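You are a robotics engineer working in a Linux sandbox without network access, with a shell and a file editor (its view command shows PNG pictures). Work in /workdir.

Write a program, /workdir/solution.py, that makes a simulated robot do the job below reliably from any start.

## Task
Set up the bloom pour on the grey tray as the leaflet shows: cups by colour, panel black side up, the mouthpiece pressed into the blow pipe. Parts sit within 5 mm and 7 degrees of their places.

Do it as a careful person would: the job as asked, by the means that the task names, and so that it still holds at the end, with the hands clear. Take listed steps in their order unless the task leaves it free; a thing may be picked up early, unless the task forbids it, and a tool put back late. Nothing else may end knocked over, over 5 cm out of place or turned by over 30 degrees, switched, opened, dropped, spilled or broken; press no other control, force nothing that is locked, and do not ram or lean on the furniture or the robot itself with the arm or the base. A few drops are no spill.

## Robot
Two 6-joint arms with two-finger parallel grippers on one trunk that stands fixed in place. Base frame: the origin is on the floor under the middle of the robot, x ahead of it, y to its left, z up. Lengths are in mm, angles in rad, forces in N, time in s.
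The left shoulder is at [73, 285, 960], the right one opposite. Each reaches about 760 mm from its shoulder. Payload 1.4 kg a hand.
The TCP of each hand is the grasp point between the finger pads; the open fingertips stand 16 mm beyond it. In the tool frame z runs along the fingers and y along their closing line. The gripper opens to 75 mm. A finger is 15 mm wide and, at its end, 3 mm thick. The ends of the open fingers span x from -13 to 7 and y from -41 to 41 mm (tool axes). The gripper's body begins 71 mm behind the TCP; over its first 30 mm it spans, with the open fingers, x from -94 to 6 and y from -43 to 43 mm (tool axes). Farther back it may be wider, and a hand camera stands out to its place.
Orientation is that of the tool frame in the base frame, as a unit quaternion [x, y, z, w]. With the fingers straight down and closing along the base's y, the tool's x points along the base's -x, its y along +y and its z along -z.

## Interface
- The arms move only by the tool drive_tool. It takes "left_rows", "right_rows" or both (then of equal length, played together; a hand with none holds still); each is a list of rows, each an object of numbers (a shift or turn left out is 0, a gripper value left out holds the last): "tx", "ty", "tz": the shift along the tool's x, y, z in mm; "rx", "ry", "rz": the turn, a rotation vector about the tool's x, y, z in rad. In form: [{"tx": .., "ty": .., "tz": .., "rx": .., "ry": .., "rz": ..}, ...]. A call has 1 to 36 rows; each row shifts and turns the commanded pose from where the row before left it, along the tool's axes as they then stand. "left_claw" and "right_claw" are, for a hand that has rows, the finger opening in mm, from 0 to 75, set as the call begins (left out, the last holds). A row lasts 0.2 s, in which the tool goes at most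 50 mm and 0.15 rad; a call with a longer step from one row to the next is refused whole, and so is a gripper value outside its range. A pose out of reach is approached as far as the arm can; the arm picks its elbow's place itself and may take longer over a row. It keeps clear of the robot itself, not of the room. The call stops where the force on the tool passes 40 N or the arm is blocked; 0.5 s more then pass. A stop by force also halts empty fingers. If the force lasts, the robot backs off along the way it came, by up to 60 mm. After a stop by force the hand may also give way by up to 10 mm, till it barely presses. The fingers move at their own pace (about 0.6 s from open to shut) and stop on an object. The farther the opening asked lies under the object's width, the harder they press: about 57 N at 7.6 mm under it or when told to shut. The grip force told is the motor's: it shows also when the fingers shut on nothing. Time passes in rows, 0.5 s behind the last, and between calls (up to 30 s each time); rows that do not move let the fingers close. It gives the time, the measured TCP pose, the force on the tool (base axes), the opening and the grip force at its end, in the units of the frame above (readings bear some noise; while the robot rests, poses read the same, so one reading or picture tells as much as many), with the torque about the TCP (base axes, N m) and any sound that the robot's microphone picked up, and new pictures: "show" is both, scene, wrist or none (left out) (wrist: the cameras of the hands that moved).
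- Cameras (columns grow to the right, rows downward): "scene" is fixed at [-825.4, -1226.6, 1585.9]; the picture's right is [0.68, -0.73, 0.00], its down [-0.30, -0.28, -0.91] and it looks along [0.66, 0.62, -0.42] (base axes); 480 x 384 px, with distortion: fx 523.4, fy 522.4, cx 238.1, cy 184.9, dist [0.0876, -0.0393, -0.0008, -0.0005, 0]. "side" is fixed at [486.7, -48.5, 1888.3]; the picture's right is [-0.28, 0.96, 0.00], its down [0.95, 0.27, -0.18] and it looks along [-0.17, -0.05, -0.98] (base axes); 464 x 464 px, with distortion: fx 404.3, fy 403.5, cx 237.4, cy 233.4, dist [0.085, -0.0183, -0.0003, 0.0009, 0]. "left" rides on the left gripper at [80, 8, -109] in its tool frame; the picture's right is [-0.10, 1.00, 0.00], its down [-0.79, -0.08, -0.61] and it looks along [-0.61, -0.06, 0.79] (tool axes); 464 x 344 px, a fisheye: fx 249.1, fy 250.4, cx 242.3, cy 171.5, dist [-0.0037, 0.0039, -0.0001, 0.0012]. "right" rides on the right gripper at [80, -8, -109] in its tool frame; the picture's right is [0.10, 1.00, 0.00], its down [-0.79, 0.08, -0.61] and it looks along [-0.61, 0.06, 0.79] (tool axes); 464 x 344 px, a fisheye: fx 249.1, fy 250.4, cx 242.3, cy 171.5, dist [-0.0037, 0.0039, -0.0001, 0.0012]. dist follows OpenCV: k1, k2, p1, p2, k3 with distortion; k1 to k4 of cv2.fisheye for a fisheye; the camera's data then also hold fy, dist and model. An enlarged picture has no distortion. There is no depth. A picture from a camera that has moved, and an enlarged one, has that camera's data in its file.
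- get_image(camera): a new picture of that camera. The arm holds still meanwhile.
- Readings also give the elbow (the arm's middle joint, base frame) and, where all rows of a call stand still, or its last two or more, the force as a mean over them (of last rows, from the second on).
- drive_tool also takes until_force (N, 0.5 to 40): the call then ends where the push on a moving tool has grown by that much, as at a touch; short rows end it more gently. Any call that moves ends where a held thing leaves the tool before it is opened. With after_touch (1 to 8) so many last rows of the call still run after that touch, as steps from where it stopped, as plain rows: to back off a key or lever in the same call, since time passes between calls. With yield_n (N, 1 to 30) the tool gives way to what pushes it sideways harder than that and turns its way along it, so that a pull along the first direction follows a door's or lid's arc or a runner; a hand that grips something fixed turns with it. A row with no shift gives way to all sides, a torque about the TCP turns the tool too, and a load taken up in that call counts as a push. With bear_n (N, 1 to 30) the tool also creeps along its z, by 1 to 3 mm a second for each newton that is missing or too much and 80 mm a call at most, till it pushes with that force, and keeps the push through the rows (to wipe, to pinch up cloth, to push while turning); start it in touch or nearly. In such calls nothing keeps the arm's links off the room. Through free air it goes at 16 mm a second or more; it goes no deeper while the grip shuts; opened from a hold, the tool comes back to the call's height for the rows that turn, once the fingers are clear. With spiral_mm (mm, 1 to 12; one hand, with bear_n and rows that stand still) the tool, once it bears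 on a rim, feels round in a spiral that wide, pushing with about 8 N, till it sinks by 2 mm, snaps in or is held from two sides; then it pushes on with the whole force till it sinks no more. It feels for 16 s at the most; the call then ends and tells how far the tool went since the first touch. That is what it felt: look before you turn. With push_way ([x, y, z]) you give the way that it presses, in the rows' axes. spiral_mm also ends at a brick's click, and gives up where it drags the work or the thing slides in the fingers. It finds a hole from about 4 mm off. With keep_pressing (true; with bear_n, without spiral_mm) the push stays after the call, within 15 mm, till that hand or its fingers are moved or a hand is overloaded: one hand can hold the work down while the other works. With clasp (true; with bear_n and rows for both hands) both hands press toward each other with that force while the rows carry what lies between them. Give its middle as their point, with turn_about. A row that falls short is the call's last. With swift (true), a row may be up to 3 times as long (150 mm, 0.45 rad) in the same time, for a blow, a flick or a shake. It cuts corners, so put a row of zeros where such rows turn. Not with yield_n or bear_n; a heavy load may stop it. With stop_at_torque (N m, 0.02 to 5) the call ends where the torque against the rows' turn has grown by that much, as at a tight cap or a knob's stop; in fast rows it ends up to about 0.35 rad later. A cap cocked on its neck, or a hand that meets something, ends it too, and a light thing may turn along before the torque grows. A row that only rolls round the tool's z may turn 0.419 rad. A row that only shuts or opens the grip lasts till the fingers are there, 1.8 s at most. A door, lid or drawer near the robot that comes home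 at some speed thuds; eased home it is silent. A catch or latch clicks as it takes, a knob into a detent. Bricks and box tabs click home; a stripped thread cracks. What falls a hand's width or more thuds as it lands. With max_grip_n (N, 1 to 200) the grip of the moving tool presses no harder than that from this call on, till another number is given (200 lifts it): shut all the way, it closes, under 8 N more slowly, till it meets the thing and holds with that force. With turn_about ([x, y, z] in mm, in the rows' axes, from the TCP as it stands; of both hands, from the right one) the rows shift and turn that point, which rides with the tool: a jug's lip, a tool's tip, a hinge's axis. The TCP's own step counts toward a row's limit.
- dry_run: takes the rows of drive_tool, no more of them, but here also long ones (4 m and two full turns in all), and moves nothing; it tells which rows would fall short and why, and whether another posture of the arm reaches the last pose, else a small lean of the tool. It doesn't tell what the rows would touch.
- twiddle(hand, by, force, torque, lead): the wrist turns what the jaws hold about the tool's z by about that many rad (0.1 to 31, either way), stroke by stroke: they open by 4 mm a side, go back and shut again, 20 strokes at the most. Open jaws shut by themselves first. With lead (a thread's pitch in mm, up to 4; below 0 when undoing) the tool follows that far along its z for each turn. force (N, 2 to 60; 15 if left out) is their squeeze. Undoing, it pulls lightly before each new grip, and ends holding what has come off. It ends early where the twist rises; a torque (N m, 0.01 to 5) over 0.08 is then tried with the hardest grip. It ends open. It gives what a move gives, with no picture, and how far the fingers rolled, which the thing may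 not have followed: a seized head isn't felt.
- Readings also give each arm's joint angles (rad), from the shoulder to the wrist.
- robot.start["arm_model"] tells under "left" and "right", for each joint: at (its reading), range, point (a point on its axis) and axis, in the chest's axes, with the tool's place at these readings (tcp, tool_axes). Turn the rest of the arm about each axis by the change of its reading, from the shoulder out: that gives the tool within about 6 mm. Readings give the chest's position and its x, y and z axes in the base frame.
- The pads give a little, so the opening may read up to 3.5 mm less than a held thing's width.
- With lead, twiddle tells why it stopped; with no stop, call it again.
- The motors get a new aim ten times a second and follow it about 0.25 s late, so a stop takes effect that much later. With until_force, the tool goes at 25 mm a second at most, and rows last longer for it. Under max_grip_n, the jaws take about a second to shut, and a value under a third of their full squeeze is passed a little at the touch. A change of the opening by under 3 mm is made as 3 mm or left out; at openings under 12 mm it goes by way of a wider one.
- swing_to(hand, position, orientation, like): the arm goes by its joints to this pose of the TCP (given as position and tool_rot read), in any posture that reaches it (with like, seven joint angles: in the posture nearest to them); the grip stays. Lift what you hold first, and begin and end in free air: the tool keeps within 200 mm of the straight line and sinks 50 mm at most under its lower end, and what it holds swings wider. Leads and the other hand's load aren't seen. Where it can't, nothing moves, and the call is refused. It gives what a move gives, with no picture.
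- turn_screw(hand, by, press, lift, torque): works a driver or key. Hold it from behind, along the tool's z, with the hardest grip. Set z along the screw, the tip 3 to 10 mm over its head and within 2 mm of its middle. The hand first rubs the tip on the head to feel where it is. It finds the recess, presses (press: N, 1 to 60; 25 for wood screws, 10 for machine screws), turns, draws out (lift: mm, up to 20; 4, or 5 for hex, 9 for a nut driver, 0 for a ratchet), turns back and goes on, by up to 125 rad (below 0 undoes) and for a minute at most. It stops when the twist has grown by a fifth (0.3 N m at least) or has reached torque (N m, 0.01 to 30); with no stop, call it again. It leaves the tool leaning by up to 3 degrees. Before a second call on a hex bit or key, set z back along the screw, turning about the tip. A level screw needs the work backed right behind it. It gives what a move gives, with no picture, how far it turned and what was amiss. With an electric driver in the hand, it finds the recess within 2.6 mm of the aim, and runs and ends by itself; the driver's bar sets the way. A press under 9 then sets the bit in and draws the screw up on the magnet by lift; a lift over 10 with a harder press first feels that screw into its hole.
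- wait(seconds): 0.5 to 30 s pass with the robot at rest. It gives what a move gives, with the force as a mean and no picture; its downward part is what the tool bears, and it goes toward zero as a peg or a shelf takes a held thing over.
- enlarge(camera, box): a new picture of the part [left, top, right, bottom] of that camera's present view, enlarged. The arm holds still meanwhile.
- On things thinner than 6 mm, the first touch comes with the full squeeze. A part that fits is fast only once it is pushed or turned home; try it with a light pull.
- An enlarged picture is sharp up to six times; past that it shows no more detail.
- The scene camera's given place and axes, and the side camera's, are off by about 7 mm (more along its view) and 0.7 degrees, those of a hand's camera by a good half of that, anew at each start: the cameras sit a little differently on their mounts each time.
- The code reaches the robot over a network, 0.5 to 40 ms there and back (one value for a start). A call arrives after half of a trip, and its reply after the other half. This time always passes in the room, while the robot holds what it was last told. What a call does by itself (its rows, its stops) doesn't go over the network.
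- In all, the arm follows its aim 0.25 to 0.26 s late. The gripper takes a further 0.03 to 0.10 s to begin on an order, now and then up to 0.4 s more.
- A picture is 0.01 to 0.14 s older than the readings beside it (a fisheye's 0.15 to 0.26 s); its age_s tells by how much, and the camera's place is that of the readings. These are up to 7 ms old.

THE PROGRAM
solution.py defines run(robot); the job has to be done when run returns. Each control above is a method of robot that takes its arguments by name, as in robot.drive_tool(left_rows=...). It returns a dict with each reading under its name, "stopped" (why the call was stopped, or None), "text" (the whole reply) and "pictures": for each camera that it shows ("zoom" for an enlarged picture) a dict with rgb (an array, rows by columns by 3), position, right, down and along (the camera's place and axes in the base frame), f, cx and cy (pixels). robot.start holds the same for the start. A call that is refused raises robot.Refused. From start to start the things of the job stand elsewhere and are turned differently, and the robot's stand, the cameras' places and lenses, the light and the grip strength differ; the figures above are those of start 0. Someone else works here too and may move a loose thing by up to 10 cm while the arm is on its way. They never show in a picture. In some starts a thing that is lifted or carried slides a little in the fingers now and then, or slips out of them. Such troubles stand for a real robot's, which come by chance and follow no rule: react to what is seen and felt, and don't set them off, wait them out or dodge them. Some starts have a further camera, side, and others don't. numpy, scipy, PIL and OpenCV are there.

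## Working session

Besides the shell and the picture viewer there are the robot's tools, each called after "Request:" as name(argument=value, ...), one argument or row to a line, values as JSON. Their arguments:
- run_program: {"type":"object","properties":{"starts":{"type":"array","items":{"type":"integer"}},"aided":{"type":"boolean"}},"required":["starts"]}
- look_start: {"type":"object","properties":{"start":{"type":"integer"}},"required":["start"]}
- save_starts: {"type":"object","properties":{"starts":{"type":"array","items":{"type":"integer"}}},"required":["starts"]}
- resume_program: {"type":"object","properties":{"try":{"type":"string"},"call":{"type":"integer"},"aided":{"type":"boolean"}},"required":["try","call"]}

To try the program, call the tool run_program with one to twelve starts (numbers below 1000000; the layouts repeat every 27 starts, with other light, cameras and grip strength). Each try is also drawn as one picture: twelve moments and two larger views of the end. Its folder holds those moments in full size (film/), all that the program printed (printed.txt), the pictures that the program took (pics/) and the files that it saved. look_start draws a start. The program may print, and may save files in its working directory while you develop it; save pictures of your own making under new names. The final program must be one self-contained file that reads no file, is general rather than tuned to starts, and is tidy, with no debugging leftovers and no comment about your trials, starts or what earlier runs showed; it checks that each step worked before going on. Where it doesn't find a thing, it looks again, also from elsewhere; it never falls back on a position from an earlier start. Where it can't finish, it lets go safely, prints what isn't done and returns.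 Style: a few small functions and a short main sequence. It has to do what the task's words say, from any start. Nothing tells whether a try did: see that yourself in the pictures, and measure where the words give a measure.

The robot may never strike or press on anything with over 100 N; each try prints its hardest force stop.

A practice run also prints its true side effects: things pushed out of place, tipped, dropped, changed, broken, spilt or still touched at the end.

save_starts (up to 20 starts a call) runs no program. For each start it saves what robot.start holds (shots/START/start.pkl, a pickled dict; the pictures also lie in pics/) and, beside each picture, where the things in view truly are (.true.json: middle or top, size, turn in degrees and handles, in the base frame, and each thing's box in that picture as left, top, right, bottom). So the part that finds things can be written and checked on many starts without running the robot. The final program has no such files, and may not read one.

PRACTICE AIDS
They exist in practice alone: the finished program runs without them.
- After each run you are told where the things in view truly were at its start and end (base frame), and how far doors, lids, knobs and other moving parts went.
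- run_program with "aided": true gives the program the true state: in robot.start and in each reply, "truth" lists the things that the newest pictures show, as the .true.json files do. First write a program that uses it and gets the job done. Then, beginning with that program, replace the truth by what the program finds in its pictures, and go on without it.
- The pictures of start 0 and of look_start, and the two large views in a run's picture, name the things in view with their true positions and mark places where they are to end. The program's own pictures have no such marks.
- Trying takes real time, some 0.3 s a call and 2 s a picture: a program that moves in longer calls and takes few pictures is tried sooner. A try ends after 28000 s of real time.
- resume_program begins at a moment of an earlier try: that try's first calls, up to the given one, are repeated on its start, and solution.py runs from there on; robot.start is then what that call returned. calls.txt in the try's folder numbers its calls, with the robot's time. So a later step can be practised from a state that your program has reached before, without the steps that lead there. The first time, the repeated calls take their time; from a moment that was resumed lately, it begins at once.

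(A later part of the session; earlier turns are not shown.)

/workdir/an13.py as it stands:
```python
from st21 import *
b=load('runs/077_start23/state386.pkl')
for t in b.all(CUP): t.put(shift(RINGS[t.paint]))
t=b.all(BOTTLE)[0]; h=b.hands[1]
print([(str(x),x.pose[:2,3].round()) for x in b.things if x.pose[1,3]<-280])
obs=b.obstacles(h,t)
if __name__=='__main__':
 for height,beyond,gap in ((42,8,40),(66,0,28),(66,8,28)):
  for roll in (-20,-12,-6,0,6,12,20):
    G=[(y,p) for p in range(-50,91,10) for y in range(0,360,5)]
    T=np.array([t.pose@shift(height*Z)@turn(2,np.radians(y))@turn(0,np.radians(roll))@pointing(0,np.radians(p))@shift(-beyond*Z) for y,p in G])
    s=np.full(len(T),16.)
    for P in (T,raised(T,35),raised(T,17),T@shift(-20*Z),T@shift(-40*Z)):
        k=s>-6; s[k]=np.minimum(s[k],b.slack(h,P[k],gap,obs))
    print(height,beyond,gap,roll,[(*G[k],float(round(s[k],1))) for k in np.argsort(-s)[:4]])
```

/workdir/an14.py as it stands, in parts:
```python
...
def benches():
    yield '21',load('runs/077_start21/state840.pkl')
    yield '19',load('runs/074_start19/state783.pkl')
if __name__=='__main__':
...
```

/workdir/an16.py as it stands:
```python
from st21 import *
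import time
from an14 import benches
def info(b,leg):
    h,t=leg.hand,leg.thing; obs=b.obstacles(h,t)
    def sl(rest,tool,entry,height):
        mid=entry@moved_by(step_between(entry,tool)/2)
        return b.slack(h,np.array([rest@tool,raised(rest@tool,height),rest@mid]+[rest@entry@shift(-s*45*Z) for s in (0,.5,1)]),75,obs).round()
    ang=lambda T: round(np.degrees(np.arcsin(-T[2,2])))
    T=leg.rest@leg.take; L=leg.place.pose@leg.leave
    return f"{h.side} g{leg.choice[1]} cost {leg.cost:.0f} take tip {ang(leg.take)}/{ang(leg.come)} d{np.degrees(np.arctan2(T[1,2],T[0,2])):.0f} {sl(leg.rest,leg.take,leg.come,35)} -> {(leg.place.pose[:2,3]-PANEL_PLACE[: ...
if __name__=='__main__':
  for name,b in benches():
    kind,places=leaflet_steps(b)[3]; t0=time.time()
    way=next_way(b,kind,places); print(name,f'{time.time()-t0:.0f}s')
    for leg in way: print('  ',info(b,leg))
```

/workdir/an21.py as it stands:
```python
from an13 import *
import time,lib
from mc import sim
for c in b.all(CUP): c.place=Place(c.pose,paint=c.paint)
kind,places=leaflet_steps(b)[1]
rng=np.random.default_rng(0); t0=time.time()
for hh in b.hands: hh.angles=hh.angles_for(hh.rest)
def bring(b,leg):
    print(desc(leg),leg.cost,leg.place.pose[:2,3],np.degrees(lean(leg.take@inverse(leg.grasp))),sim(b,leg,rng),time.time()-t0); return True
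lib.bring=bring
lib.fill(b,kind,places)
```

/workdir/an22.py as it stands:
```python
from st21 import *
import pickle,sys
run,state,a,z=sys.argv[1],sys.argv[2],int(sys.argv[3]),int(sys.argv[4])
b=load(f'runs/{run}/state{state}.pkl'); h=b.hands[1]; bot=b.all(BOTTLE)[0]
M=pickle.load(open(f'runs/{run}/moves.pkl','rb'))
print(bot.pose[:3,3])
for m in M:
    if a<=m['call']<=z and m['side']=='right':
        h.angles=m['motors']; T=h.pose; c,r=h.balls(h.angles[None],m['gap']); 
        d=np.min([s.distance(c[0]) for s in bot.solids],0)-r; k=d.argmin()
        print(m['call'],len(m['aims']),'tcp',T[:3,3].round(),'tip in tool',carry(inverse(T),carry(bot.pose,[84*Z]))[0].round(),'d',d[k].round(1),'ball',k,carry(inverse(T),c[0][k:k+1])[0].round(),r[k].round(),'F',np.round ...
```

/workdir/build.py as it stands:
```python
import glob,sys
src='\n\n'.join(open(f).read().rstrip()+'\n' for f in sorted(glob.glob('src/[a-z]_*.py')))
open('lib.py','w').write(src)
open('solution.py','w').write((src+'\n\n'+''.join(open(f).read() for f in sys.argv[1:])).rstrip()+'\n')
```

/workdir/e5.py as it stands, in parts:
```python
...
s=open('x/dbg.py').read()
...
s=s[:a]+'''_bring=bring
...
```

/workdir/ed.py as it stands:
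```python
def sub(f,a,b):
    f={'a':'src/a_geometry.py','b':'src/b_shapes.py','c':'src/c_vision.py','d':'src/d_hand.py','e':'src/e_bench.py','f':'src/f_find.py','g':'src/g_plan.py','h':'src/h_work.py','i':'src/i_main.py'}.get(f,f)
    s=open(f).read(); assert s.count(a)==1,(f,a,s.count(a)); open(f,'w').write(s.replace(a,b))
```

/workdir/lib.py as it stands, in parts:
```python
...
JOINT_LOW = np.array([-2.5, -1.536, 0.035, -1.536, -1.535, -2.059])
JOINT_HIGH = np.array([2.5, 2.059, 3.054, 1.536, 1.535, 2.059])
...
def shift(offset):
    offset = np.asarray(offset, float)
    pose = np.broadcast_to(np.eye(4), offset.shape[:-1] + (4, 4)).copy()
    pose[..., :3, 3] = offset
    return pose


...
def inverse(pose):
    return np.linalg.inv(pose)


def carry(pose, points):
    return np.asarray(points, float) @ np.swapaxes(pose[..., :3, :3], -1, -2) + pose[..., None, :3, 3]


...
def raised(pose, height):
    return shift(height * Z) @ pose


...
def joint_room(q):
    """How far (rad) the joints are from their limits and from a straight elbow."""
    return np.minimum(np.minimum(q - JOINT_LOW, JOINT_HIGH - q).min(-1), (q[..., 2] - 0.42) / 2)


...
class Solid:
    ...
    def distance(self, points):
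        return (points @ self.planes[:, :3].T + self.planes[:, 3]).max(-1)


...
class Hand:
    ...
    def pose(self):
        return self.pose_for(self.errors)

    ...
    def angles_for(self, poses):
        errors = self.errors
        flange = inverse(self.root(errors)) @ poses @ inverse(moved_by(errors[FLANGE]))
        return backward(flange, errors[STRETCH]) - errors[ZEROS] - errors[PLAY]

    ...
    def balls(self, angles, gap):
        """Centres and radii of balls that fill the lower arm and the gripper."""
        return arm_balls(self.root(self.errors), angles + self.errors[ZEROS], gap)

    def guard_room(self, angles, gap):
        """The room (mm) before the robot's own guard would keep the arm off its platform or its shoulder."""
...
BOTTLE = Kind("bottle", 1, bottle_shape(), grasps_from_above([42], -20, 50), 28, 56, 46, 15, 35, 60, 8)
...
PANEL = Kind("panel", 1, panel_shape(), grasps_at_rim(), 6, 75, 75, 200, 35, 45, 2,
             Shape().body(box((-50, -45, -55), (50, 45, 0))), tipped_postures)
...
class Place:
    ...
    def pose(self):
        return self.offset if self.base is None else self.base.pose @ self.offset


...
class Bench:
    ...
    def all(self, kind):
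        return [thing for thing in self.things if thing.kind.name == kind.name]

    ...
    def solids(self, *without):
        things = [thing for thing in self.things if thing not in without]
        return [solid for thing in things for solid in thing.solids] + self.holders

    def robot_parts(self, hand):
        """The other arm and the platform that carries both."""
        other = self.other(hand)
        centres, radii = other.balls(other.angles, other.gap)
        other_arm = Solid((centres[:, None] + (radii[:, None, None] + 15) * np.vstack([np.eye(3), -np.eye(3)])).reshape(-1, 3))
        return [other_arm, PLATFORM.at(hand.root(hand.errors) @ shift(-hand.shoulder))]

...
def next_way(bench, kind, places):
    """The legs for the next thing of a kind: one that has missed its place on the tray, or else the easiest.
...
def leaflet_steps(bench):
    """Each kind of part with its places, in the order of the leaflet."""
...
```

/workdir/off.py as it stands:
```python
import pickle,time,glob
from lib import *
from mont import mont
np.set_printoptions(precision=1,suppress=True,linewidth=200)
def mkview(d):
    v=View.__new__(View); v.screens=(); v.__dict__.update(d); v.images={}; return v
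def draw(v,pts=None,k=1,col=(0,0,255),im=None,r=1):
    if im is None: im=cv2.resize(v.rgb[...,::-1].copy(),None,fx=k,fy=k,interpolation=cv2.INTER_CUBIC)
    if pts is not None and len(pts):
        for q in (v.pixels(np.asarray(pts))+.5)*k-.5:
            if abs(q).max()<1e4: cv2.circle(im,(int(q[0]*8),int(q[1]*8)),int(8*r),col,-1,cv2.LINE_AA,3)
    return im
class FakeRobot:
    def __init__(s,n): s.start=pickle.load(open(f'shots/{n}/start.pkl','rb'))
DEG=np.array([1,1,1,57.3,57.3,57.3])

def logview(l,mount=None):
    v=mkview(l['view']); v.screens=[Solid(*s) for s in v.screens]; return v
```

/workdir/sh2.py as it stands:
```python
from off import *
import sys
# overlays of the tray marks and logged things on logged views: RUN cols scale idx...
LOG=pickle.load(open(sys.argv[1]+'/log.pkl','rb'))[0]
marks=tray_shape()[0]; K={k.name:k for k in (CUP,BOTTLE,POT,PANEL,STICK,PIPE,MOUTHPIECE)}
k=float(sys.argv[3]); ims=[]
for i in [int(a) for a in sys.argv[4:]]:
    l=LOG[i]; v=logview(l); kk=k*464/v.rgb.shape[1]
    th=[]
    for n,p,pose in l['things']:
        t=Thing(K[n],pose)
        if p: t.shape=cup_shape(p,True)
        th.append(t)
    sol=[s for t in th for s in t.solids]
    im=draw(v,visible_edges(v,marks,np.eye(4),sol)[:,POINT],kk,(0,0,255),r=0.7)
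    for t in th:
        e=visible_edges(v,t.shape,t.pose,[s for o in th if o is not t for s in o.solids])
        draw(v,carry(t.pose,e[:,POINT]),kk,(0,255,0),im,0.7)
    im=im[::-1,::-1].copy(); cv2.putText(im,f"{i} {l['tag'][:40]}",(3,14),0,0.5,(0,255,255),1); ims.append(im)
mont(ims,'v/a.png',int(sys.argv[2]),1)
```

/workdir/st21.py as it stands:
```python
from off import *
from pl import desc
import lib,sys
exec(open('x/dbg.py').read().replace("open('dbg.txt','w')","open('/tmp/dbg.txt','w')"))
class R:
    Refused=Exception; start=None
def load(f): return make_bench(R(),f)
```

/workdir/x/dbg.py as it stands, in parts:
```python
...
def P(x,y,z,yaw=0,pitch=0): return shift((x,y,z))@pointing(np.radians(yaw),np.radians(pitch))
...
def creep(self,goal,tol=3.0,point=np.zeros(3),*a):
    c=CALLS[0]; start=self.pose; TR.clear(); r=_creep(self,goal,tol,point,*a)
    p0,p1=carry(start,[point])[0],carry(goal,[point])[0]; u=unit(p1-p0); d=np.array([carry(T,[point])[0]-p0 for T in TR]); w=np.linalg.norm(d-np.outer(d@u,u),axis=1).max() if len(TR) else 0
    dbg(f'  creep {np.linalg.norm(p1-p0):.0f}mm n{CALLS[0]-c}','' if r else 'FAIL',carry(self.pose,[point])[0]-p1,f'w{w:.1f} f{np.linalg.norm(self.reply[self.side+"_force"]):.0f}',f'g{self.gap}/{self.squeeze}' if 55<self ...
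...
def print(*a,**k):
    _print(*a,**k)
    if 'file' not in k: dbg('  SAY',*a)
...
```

View /workdir/v/a.png

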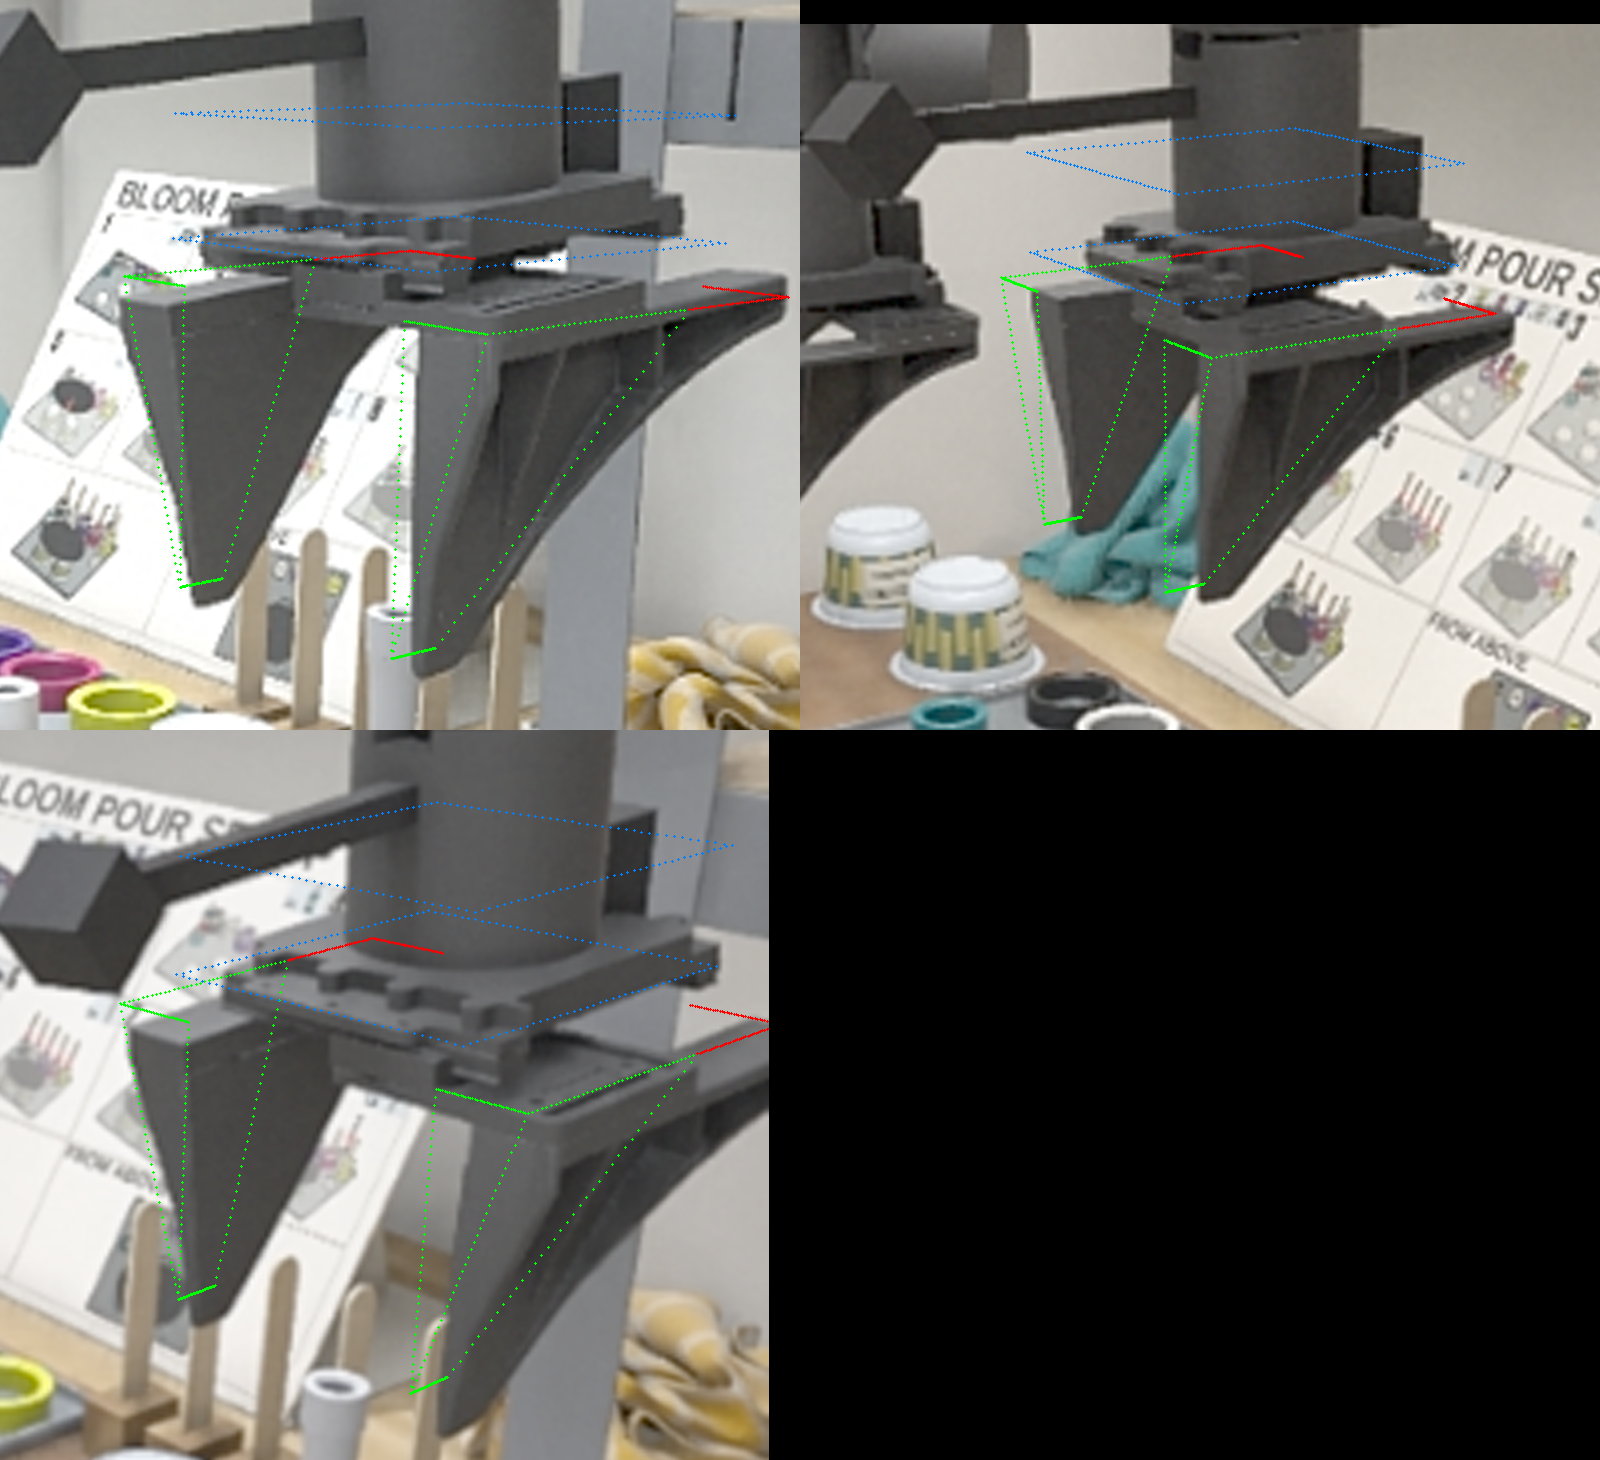

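```bash
cd /workdir; python sh2.py runs/079_start48 2 1.7 122 124; python an22.py 079_start48 729 773 790 | cut -c1-150; sed -n 771,784p runs/079_start48/calls.txt | tr '\n' ';'; grep -n "TEXT\|STOP" runs/079_start48/dbg.txt
```

```text
[ 35.7 127.8   5.1]
773 3 tcp [-36. 237. 135.] tip in tool [-57. -84. -94.] d 31.4 ball 115 [-62. -33. -84.] 13.0 F [ 2.  2. -4.]
774 14 tcp [-17. -49. 120.] tip in tool [-75.  18. 170.] d 151.2 ball 14 [-6. -6. 18.] 1.0 F [-1.  0. -4.]
778 3 tcp [-17. -50. 117.] tip in tool [-75.  21. 170.] d 152.1 ball 14 [-6. -6. 18.] 1.0 F [-0.  0.  1.]
779 3 tcp [-17. -53. 114.] tip in tool [-74.  25. 174.] d 153.7 ball 15 [-5.  2. 18.] 1.0 F [0. 1. 1.]
780 3 tcp [-18. -55. 112.] tip in tool [-75.  26. 175.] d 155.8 ball 15 [-5.  2. 18.] 1.0 F [1. 1. 2.]
781 3 tcp [-17. -56. 112.] tip in tool [-74.  26. 175.] d 155.6 ball 15 [-5.  2. 18.] 1.0 F [-5.  2.  2.]
782 3 tcp [-18. -56. 112.] tip in tool [-76.  28. 175.] d 156.2 ball 15 [-6.  2. 18.] 1.0 F [-4.  1.  2.]
783 3 tcp [-19. -57. 112.] tip in tool [-76.  28. 176.] d 157.1 ball 15 [-5.  2. 18.] 1.0 F [ 4.  0. -4.]
784 3 tcp [-19. -55. 112.] tip in tool [-77.  26. 174.] d 155.5 ball 15 [-5.  2. 18.] 1.0 F [ 3. -0. -4.]
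785 3 tcp [-21. -55. 112.] tip in tool [-80.  27. 174.] d 156.8 ball 15 [-6.  2. 18.] 1.0 F [ 2.  1. -5.]
786 3 tcp [-21. -55. 112.] tip in tool [-80.  27. 174.] d 156.8 ball 15 [-6.  2. 18.] 1.0 F [ 2.  1. -5.]
789 3 tcp [-21. -54. 110.] tip in tool [-80.  28. 173.] d 156.2 ball 15 [-5.  2. 18.] 1.0 F [ 0. -1.  2.]
790 3 tcp [-17. -57. 110.] tip in tool [-74.  29. 176.] d 156.7 ball 15 [-5.  2. 18.] 1.0 F [-4.  0.  3.]
771 884.2 s drive_tool;772 885.2 s drive_tool;773 886.1 s drive_tool;774 889.2 s drive_tool;775 892.7 s drive_tool;776 892.7 s get_image;777 892.7 s enlarge;778 893.7 s drive_tool;779 894.7 s drive_tool;780 895.6 s drive_tool;781 896.5 s drive_tool;782 897.5 s drive_tool;783 898.4 s drive_tool;784 899.3 s drive_tool;581:   TEXT 1485 heard: snap
```

View /workdir/v/a.png

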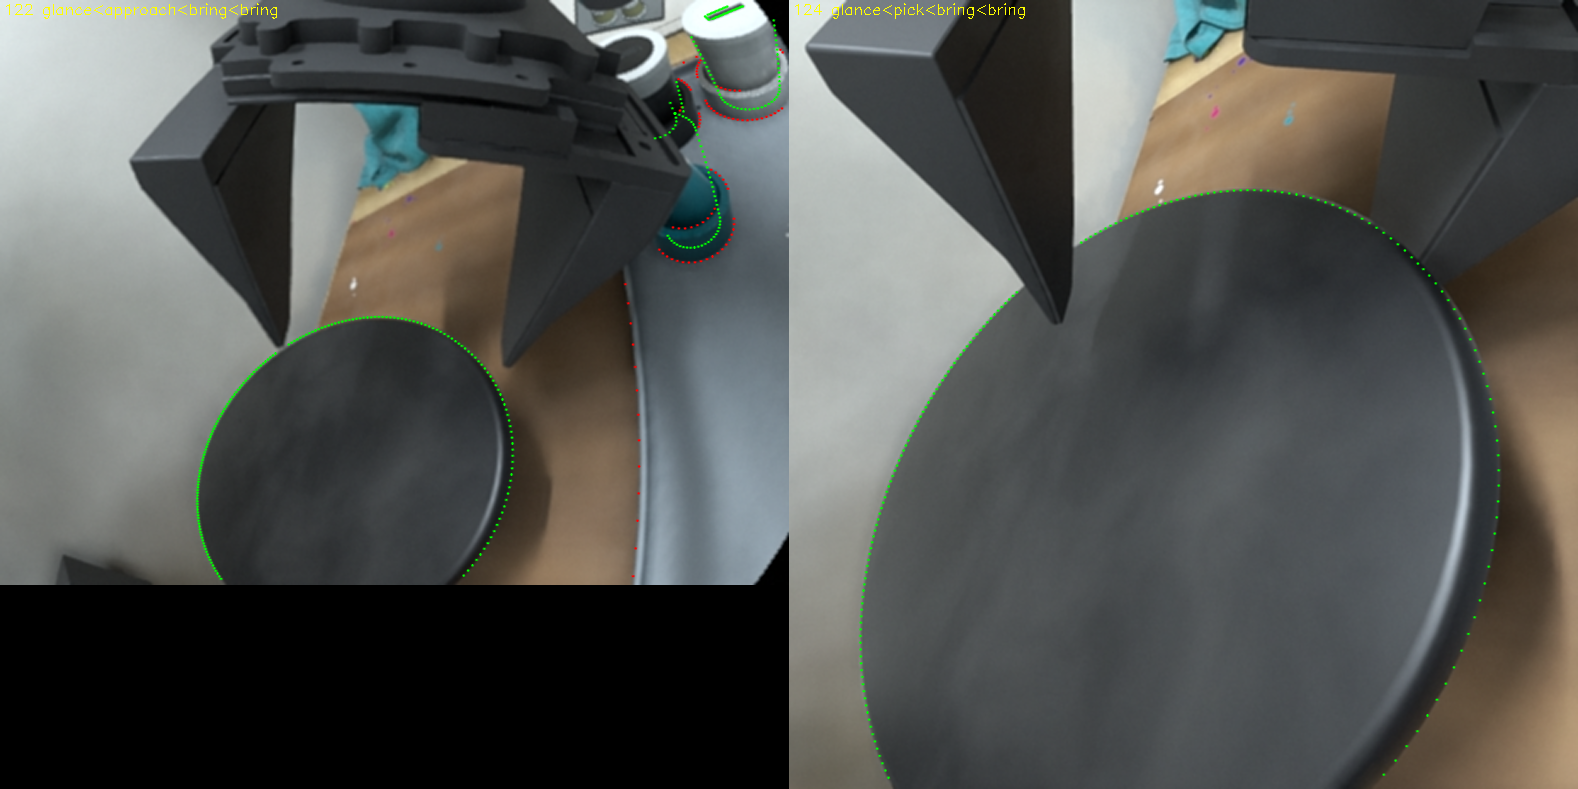

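```bash
cd /workdir; cat > an24.py <<'E'
from st21 import *
import pickle,sys
run='079_start48'
b=load(f'runs/{run}/state729.pkl'); h=b.hands[1]; bot=b.all(BOTTLE)[0]
LOG=pickle.load(open(f'runs/{run}/log.pkl','rb'))[0]
M={m['call']:m for m in pickle.load(open(f'runs/{run}/moves.pkl','rb')) if m['side']=='right'}
h.angles=M[774]['motors']; panel=[p for n,_,p in LOG[127]['things'] if n=='panel'][0]
h.angles=M[786]['motors']; hold=inverse(h.pose)@panel; print(hold.round(2), len(PANEL.skin))
for a in M[774]['aims']:
    h.angles=a; T=h.pose@hold; tip=carry(bot.pose,np.array([(0,0,z) for z in (84,72)]))
    d=PANEL.shape.solids[0].distance(carry(inverse(T),tip))-(3,8)
    sk=np.min([s.distance(carry(T,PANEL.skin)) for s in bot.solids])
    print(h.pose[:3,3].round(),'tip in panel',carry(inverse(T),tip)[0].round(),d.round(1),'skin',sk.round(1))
E
python an24.py
```

```text
[[-1.  -0.1  0.  30.1]
 [-0.   0.   1.  -2.4]
 [-0.1  1.  -0.  85.8]
 [ 0.   0.   0.   1. ]] 123
[-33. 242. 161.] tip in panel [ 103. -167. -105.] [103.1 109.5] skin 139.8
[-34. 208. 150.] tip in panel [ 105. -138.  -85.] [82.7 89.1] skin 111.4
[-32. 179. 148.] tip in panel [ 104. -112.  -73.] [71.2 77.7] skin 91.1
[-31. 150. 145.] tip in panel [103. -86. -62.] [60.3 66.8] skin 72.8
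[-30. 122. 143.] tip in panel [103. -60. -52.] [49.9 56.4] skin 57.8
[-29.  93. 141.] tip in panel [102. -33. -42.] [40.  46.5] skin 47.1
[-27.  64. 139.] tip in panel [102.  -7. -33.] [30.6 37.1] skin 37.3
[-29.  34. 134.] tip in panel [106.  20. -17.] [29.2 24.2] skin 34.2
[-27.   6. 132.] tip in panel [105.  47.  -9.] [33.5 28.9] skin 35.2
[-26. -22. 131.] tip in panel [105.  74.  -2.] [41.4 37.2] skin 40.6
[-15. -47. 135.] tip in panel [ 92. 100.  -5.] [42.4 38.3] skin 42.0
[-15. -47. 135.] tip in panel [ 92. 100.  -5.] [42.4 38.3] skin 42.0
[-15. -47. 135.] tip in panel [ 92. 100.  -5.] [42.4 38.3] skin 42.0
[-15. -47. 135.] tip in panel [ 92. 100.  -5.] [42.4 38.3] skin 42.0
```

```bash
cd /workdir; python - <<'E'
from ed import sub
sub('b','''    balls += [(x, y, z, 13) for x in''','''    balls += [(x, sign * (gap / 2 + depth), z, 7)
              for x, z in ((-86, -58), (-74, -57), (-63, -53), (-53, -46)) for depth in (7, 17) for sign in (-1, 1)]
    balls += [(x, y, z, 13) for x in''')
E
python build.py; python - <<'E'
import re
s=open('/workdir/an14.py').read()
s=s.replace("    yield '19',","    yield '48',load('runs/079_start48/state691.pkl')\n    yield '50',load('runs/079_start50/state735.pkl')\n    yield '19',")
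open('/workdir/an14.py','w').write(s)
E
python an16.py & python an22.py 079_start48 729 698 704 | cut -c1-150; python an21.py | tail -2; wait
```

```text
[ 35.7 127.8   5.1]
698 3 tcp [-66. 203.  87.] tip in tool [-93. -59. -62.] d -0.1 ball 108 [-85. -55. -53.] 7.0 F [1. 0. 2.]
699 3 tcp [-67. 206.  84.] tip in tool [-93. -59. -66.] d 1.1 ball 108 [-85. -55. -53.] 7.0 F [-3. -8.  2.]
700 3 tcp [-65. 209.  85.] tip in tool [-92. -61. -67.] d 2.7 ball 108 [-85. -55. -53.] 7.0 F [-5. -8.  3.]
701 3 tcp [-63. 211.  82.] tip in tool [-91. -61. -69.] d 3.1 ball 108 [-85. -55. -53.] 7.0 F [ -5. -10.   5.]
702 3 tcp [-64. 213.  83.] tip in tool [-91. -63. -70.] d 4.5 ball 108 [-85. -55. -53.] 7.0 F [-4. -9.  5.]
703 3 tcp [-64. 213.  83.] tip in tool [-91. -63. -70.] d 5.0 ball 108 [-85. -55. -53.] 7.0 F [-1. -3.  7.]
704 3 tcp [-64. 213.  82.] tip in tool [-91. -63. -71.] d 5.0 ball 108 [-85. -55. -53.] 7.0 F [-1. -3.  8.]
21 12s
   right g239 cost 31 take tip 21/46 d98 [13. 16. 16. 15. 16. 15.] -> [-10.  20.] yaw 0.0 tip 15/26 d98 [12. 16.  5.  4.  4. 13.]
   left g41 cost 20 take tip 8/12 d-86 [12. 12. 14. 16. 14. 12.] -> [0. 0.] yaw 0.0 tip 8/12 d-86 [ 7.  9.  6.  5. 16. 13.]
48 12s
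   right g239 cost 31 take tip 21/46 d98 [14. 16. 16. 16. 16. 16.] -> [-10.  20.] yaw 0.0 tip 15/26 d98 [12. 16.  5.  5.  4. 13.]
   left g41 cost 20 take tip 8/12 d-86 [12. 12. 14. 15. 13. 12.] -> [0. 0.] yaw 0.0 tip 8/12 d-86 [ 8.  9.  7.  5. 16. 13.]
50 11s
   right g201 cost 39 take tip 21/46 d86 [ 3. 16.  3.  4.  3. 10.] -> [0. 0.] yaw 0.0 tip 8/12 d84 [ 5.  8.  4.  4. 16. 16.]
19 11s
   right g231 cost 27 take tip 21/39 d110 [16. 16. 16. 11. 15. 11.] -> [-10.  20.] yaw 0.0 tip 15/26 d110 [ 9. 15.  7.  6.  6.  9.]
   left g41 cost 20 take tip 15/19 d-86 [16. 16. 16. 15. 16. 16.] -> [0. 0.] yaw 0.0 tip 8/12 d-86 [ 7.  8.  6.  5. 13. 14.]
r[16+3 y-2 p16] 20.444872084333237 [-65.   0.] 11.848659505579317  49.03005027770996
l[4+7 y-62 p0] 11.014070544008778 [ 35. 128.] 0.0  50.01403617858887
```

```bash
cd /workdir; python - <<'E'
from ed import sub
sub('b','''    balls += [(x, sign * (gap / 2 + depth), z, 7)
              for x, z in ((-86, -58), (-74, -57), (-63, -53), (-53, -46)) for depth in (7, 17) for sign in (-1, 1)]
''','''    bases = [(-86, -60), (-74, -58), (-63, -54), (-53, -47)] + [(x, -61) for x in range(-61, 0, 15)]
    balls += [(x, sign * (gap / 2 + depth), z, 8) for x, z in bases for depth in (8, 17) for sign in (-1, 1)]
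''')
E
python build.py; (nohup sh -c "python an16.py; python an21.py | tail -2" > /tmp/an16.txt 2>&1 &); (nohup python mc.py all 1 0 1 2 3 6 7 14 19 26 16 > /tmp/mc_all.txt 2>&1 &); sleep 3
cat > solution.py <<'E'
import numpy as np
def run(robot):
    r=robot.start
    def show(k,r): print(k,np.round(r['right_position'],1),r['right_finger_gap'],r['right_grasp_force'],r['right_force'],r['right_wrist_torque'],'CRACK' if 'crack' in r['text'] else '',r['stopped'] or '',r['time_s'])
    show(-1,r)
    for k in range(16):
        r=robot.drive_tool(right_rows=[dict(tz=0.8),{}]); show(k,r)
        if 'crack' in r['text']: break
E
```

```text
(no output)
```

Request:
resume_program(
  try="079_start46",
  call=640,
)

```text
start 46: the program ran to its end; ended at 767 s after 8 calls; force stops 0; side effects: bs pot2 broken; bs pot2 is still touched; picture: runs/080_start46/film.png
truly, at the start (base frame, mm): stand pot middle [442.0, 287.0, 759.0], turned -130.0 degrees; stand pot middle [486.0, 426.0, 759.0], turned -74.0 degrees; primed oval panel middle [267.0, 352.0, 787.0], turned -90.0 degrees; mixing stick middle [483.0, -145.0, 794.0], turned 0.0 degrees; lidded black paint cup middle [292.0, -258.0, 754.0], turned -90.0 degrees; lidded white paint cup middle [217.0, -338.0, 754.0], turned -90.0 degrees; stand pot middle [387.0, -250.0, 759.0], turned -80.0 degrees; lidded pink paint cup middle [217.0, -258.0, 754.0], turned -90.0 degrees; mixing stick middle [483.0, -268.0, 794.0], turned 0.0 degrees; mixing stick middle [483.0, -186.0, 794.0], turned 0.0 degrees; lidded yellow paint cup middle [217.0, -178.0, 754.0], turned -90.0 degrees; mixing stick middle [483.0, -309.0, 794.0], turned 0.0 degrees; lidded purple paint cup middle [292.0, -178.0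, 754.0], turned -90.0 degrees; activator bottle middle [292.0, -338.0, 771.0], turned -90.0 degrees; short blow pipe middle [377.0, -345.0, 802.0], turned 180.0 degrees; mixing stick middle [483.0, -227.0, 794.0], turned 0.0 degrees
truly, at the end (base frame, mm): stand pot middle [348.0, 47.0, 764.0], turned 180.0 degrees; stand pot middle [486.0, 426.0, 759.0], turned -74.0 degrees; primed oval panel middle [267.0, 352.0, 787.0], turned -90.0 degrees; mixing stick middle [484.0, -145.0, 794.0], turned 0.0 degrees; lidded black paint cup middle [453.0, 173.0, 759.0], turned -89.0 degrees; lidded white paint cup middle [453.0, 109.0, 759.0], turned 90.0 degrees; stand pot middle [387.0, -250.0, 759.0], turned -79.0 degrees; lidded pink paint cup middle [455.0, -17.0, 759.0], turned -90.0 degrees; mixing stick middle [483.0, -268.0, 794.0], turned 0.0 degrees; mixing stick middle [483.0, -186.0, 794.0], turned 0.0 degrees; lidded yellow paint cup middle [455.0, -78.0, 759.0], turned -90.0 degrees; mixing stick middle [483.0, -309.0, 794.0], turned 0.0 degrees; lidded purple paint cup middle [454.0, 46.0, 759.0], turned -90.0 degrees; activator bottle middle [377.0, 174.0, 776.0], turned 55.0 degrees; short blow pipe middle [377.0, -345.0, 802.0], turned 180.0 degrees; mixing stick middle [483.0, -227.0, 794.0], turned 0.0 degrees
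-1 [ 387.8 -242.4  793.1] 63.2 1.8 [-0.3, 0.4, 5.1] [-0.03, 0.09, 0.02]   759.3
0 [ 387.7 -242.8  792.8] 63.2 0.9 [0.6, 0.2, 3.9] [-0.05, 0.04, 0.03]   760.3
1 [ 387.9 -242.9  792.2] 63.5 1.4 [-0.5, -0.4, 6.0] [-0.04, 0.07, -0.02]   761.2
2 [ 387.7 -242.5  791.1] 63.5 1.8 [-0.5, -1.3, 5.5] [-0.04, 0.11, 0.01]   762.2
3 [ 387.7 -242.4  790.5] 63.5 1.6 [0.5, -0.6, 5.5] [-0.01, 0.1, 0.0]   763.1
4 [ 387.8 -242.4  789.7] 63.5 2.0 [-0.6, -1.0, 5.3] [-0.04, 0.12, 0.01]   764.1
5 [ 387.8 -242.1  789. ] 63.5 2.3 [-0.9, -0.2, 6.5] [-0.01, 0.13, 0.03]   765.0
6 [ 387.8 -242.1  788.7] 63.5 2.6 [-0.8, 0.3, 5.8] [-0.03, 0.1, 0.02]   766.0
7 [ 386.7 -242.7  783.2] 63.2 0.1 [0.5, -0.1, 1.6] [-0.08, 0.07, 0.03] CRACK  767.5
```

```bash
cd /workdir; cat /tmp/an16.txt; cut -c1-420 /tmp/mc_all.txt | sed 's/| stick.*//' | sed 's/cup.*| bottle/bottle/'; grep -c -e NONE -e ROUTE /tmp/mc_all.txt; python - <<'E'
from ed import sub
sub('h','''    """Fingers that shut on a thin pot may crack it, so they are set above it and slid down its taper until they bear."""
''','''    """A thin pot cracks under a few newtons, so the fingers are set above it and slid down its taper until they bear."""
''')
sub('h','''        for height in (10, 5, 0, -3):
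            if not hand.creep(raised(grasp, height), 1.5) or hand.squeeze > 2 * kind.force:
                break
        if hand.squeeze >= kind.force:
            return
''','''        for height in (10, 7, 4, 1, -2):
            went, squeeze = hand.creep(raised(grasp, height), 1.5), hand.mean_squeeze()
            if not went or squeeze > kind.force:
                break
        if squeeze > 0.8 * kind.force:
            return
''')
sub('d','''    def grips(self):''','''    def mean_squeeze(self):
        readings = [self.squeeze]
        for _ in range(3):
            self.reply = self.robot.wait(seconds=0.5)
            readings.append(self.squeeze)
        return np.mean(readings)

    def grips(self):''')
sub('e','''63, 75, 75, 1.0, 35''','''64, 75, 75, 1.25, 35''')
E
cat x/s2.py; grep -n "def make_bench" -A22 x/dbg.py | cut -c1-220
```

```text
21 12s
   right g239 cost 34 take tip 21/46 d98 [13. 16. 16. 15. 16. 11.] -> [ 0. 20.] yaw 0.0 tip 15/26 d98 [ 5. 16.  4.  3.  3. 12.]
   left g41 cost 20 take tip 8/12 d-86 [12. 12. 14. 16. 14. 12.] -> [0. 0.] yaw 0.0 tip 8/12 d-86 [ 7.  9.  6.  5. 16. 13.]
48 13s
   right g239 cost 34 take tip 21/46 d98 [14. 16. 16. 16. 16. 13.] -> [ 0. 20.] yaw 0.0 tip 15/26 d98 [ 5. 16.  3.  4.  3. 12.]
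   left g41 cost 20 take tip 8/12 d-86 [12. 12. 14. 16. 13. 12.] -> [0. 0.] yaw 0.0 tip 8/12 d-86 [ 8.  9.  7.  5. 16. 13.]
50 13s
   right g201 cost 41 take tip 21/39 d86 [ 3. 16.  3.  3.  2.  8.] -> [0. 0.] yaw 0.0 tip 8/12 d84 [ 5.  9.  4.  4. 16. 16.]
19 12s
   right g231 cost 32 take tip 21/39 d110 [16. 16. 16. 11. 15. 10.] -> [ 0. 20.] yaw 0.0 tip 15/26 d110 [ 3. 15.  4.  3.  4.  8.]
   left g43 cost 18 take tip 12/22 d-76 [16. 16. 16. 16. 16. 16.] -> [0. 0.] yaw 0.0 tip 8/12 d-76 [11. 13. 10. 10. 16. 13.]
r[16+3 y-2 p16] 20.444872084333237 [-65.   0.] 11.848659505579317  46.50256156921387
l[4+7 y-62 p0] 11.014070544008778 [ 35. 128.] 0.0  47.8778612613678
/workdir/pl.py:4: RuntimeWarning: invalid value encountered in arccos
  T=p.rest@p.take; pitch=np.degrees(np.arccos(-T[2,2])); y=T[:3,1] if p.thing.kind is not PANEL else np.cross(Z,T[:3,2])
0 0 (0, 0) t77 bottle r[4+5 y36 p50] | pot l[4+3 y-101 p0] r[4+3 y85 p10] l[4+3 y-15 p0] | panel r[20+21 y100 p69/75] 
1 0 (100, 150) t31 bottle l[3+6 y-44 p30] | pot l[4+3 y-70 p0] r[4+4 y130 p0] l[4+3 y70 p40] | panel r[10+10 y86 p78/82] 
2 0 (0, 50) t59 bottle r[4+5 y52 p50] | pot l[4+3 y65 p0] r[4+4 y85 p10] l[4+3 y-15 p0] | panel r[21+13 y86 p69/78] 
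3 0 (50, 0) t35 bottle r[4+6 y-62 p30] | pot l[4+3 y-70 p0] r[4+3 y85 p10] l[4+3 y-15 p0] | panel r[10+9 y76 p78/75] 
6 0 (100, 100) t24 bottle r[3+5 y-8 p50] | pot l[4+3 y-70 p0] r[4+4 y124 p0] l[4+4 y73 p40] | panel r[11+8 y76 p78/82] 
7 0 (50, 50) t35 bottle r[4+5 y-65 p40] | pot l[4+3 y-70 p0] r[4+3 y85 p10] l[4+3 y-15 p0] | panel r[10+9 y76 p78/75] 
14 0 (100, 150) t40 bottle l[14+5 y-33 p50] | pot l[4+3 y-70 p0] r[4+3 y115 p10] l[4+3 y75 p30] | panel r[10+9 y86 p78/82] 
19 0 (0, 50) t61 bottle r[4+6 y-75 p30] | pot l[4+3 y-70 p0] r[4+4 y85 p10] l[6+5 y61 p40] | panel r[13+21 y110 p69/75] 
26 0 (100, 50) t32 bottle r[3+5 y-0 p40] | pot l[4+4 y-70 p0] r[3+3 y10 p20] l[4+3 y88 p40] | panel r[11+7 y76 p78/82] 
16 0 (100, 100) t23 bottle r[3+5 y15 p50] | pot l[4+3 y80 p0] r[4+3 y115 p10] l[5+4 y-0 p10] | panel r[11+8 y76 p78/82] 
0
STATE=None
STEPS=[]
_run=run
def final_truth(robot):
    if 'truth' not in robot.start or not BENCH: return
    seen={}
    for cam in ('scene','side','left','right'):
            for t in robot.get_image(camera=cam)['truth']: seen[t['name'],tuple(t['centre'])]=t
    hh=BENCH[0].hands[1]; o=np.r_[np.round((np.array([47.7,73.1])-hh.errors[PLACE][:2])/50)*50+(342.3,-3.1),729]
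    spots=dict(cup=list(RINGS.values()),stick=list(RINGS.values()),bottle=[BOTTLE_RING],pot=DISCS,panel=[PANEL_PLACE],pipe=[SOCKET])
    for k,S in spots.items():
        out=[]
        for t in seen.values():
            if k in t['name']:
                d=(np.array(t['centre'])-o-S)[:,:2]; d=d[np.linalg.norm(d,axis=1).argmin()]
                out.append(f"({d[0]:.1f},{d[1]:.1f}|{t.get('yaw',0):.0f}|{t.get('tilt',0)})")
        dbg('  END',k,*out)
def run(robot):
    try:
        if not STATE: START.append(robot.start); _run(Counted(robot))
        else:
            bench=make_bench(robot,STATE)
            for k in STEPS: fill(bench,*leaflet_steps(bench)[k])
            if 6 in STEPS: inspect(bench); print(not_done(bench))
    except Exception: traceback.print_exc(limit=-3)
    finally: final_truth(robot); dump(); print('real',round(time.time()-T0),'cpu',round(time.process_time()),'rss',__import__('resource').getrusage(0).ru_maxrss//1024)
99:def make_bench(robot,state=None):
100-    robot=Counted(robot)
101-    if state: st=pickle.load(open(state,'rb')); robot.start=st['start']; CALLS[0]=st['calls']
102-    START.append(robot.start)
103-    b=Bench([Hand(robot,s) for s in ('left','right')])
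104-    if state:
105-        for h,d,r in zip(b.hands,st['hands'],st['replies']): h.__dict__.update(d); h.reply=r
106-        for n,p,pose,placed_ in st['things']:
107-            t=Thing([k for k in KINDS if k.name==n][0],pose); t.paint=p; t.place=None if placed_ is None or placed_ is False else Place(pose)
108-            if p: t.shape=cup_shape(p,True)
109-            b.things.append(t)
110-        for t in b.all(STICK):
111-            for c in b.all(CUP):
112-                if t.place and np.linalg.norm((t.pose-c.pose)[:2,3])<15: t.place.base=c; t.place.offset=inverse(c.pose)@t.pose
113-        b.holders=[Solid(*s) for s in st['holders']]; b.homes={k:st.get('homes',{'stick':st.get('stick_holders')}).get(k.name,[]) for k in KINDS}; b.unexplored=[]
114-    return b
115-def dump():
116-    for l in LOG:
117-        freeze(l)
118-    pickle.dump((LOG,[(h.errors,h.leads) for h in BENCH[0].hands]),open('log.pkl','wb')); pickle.dump(MOVES,open('moves.pkl','wb'))
```

```bash
cd /workdir; python build.py; cat > an25.py <<'E'
from st21 import *
from an14 import benches
from an16 import info
def why(b,h,t,P):
    q=h.angles_for(P[None]); c,r=h.balls(q,75); r=r+np.clip(r-8,0,3)
    named=[(str(x),s) for x in b.things if x is not t for s in x.solids]+[('holder',s) for s in b.holders]+[('fix',s) for s in b.fixtures]+[('room',s) for s in b.room]+[('robot',s) for s in b.robot_parts(h)]
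    D=[((s.distance(c[0])-r).min(),n,carry(inverse(P),c[0][(s.distance(c[0])-r).argmin()][None])[0].round()) for n,s in named]
    D+=[(70*joint_room(q)[0],'joint',(np.minimum(q-JOINT_LOW,JOINT_HIGH-q)[0].argmin())),(h.guard_room(q,75)[0],'guard','')]
    d=min(D,key=lambda x:x[0]); return f'{d[0]:.0f}{d[1]}{d[2]}' if d[0]<7 else '-'
for name,b in benches():
    if name=='21': continue
    kind,places=leaflet_steps(b)[3]
    for leg in next_way(b,kind,places):
        print(name,info(b,leg)[:60])
        for rest,tool,entry in ((leg.rest,leg.take,leg.come),(leg.place.pose,leg.leave,leg.go)):
            print('    ',[why(b,leg.hand,leg.thing,rest@P) for P in (tool,entry,entry@shift(-22*Z))])
E
python an25.py
```

```text
48 right g239 cost 34 take tip 21/46 d98 [14. 16. 16. 16. 16. 1
     ['-', '-', '-']
     ['5yellow cup[-85. -56. -56.]', '4fix[-28. -51. -48.]', '2yellow cup[-85. -56. -56.]']
48 left g41 cost 20 take tip 8/12 d-86 [12. 12. 14. 16. 13. 12.
     ['-', '-', '-']
     ['-', '5bottle[-72.  47. -54.]', '-']
50 right g201 cost 41 take tip 21/39 d86 [ 3. 16.  3.  3.  2.  
     ['3guard', '3bottle[-83. -33. -82.]', '2bottle[-86. -56. -54.]']
     ['5pot[  8. -41.  19.]', '4pot[  7. -41.  19.]', '-']
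19 right g231 cost 32 take tip 21/39 d110 [16. 16. 16. 11. 15. 
     ['-', '-', '-']
     ['3stick[ -90.   13. -162.]', '3fix[-29. -51. -48.]', '4yellow cup[-86. -56. -56.]']
19 left g43 cost 18 take tip 12/22 d-76 [16. 16. 16. 16. 16. 16
     ['-', '-', '-']
     ['-', '-', '-']
```

```bash
cd /workdir; cat mk.sh; wc -l src/*.py solution.py; ps aux | grep python | head
```

```text
#!/bin/bash
# mk.sh STATE|None "steps"
cd /workdir
S=$1; [ "$S" != None ] && S="'/workdir/runs/$1'"
sed -i "s#^STATE=.*#STATE=$S#; s#^STEPS=.*#STEPS=[$2]#" x/s2.py
python build.py x/dbg.py x/s2.py; date
   163 src/a_geometry.py
   267 src/b_shapes.py
   192 src/c_vision.py
   345 src/d_hand.py
   324 src/e_bench.py
   335 src/f_find.py
   118 src/g_plan.py
   209 src/h_work.py
    60 src/i_main.py
  2022 solution.py
  4035 total
agent    20660  0.0  0.0   4320  2668 ?        S    00:45   0:00 grep python
```

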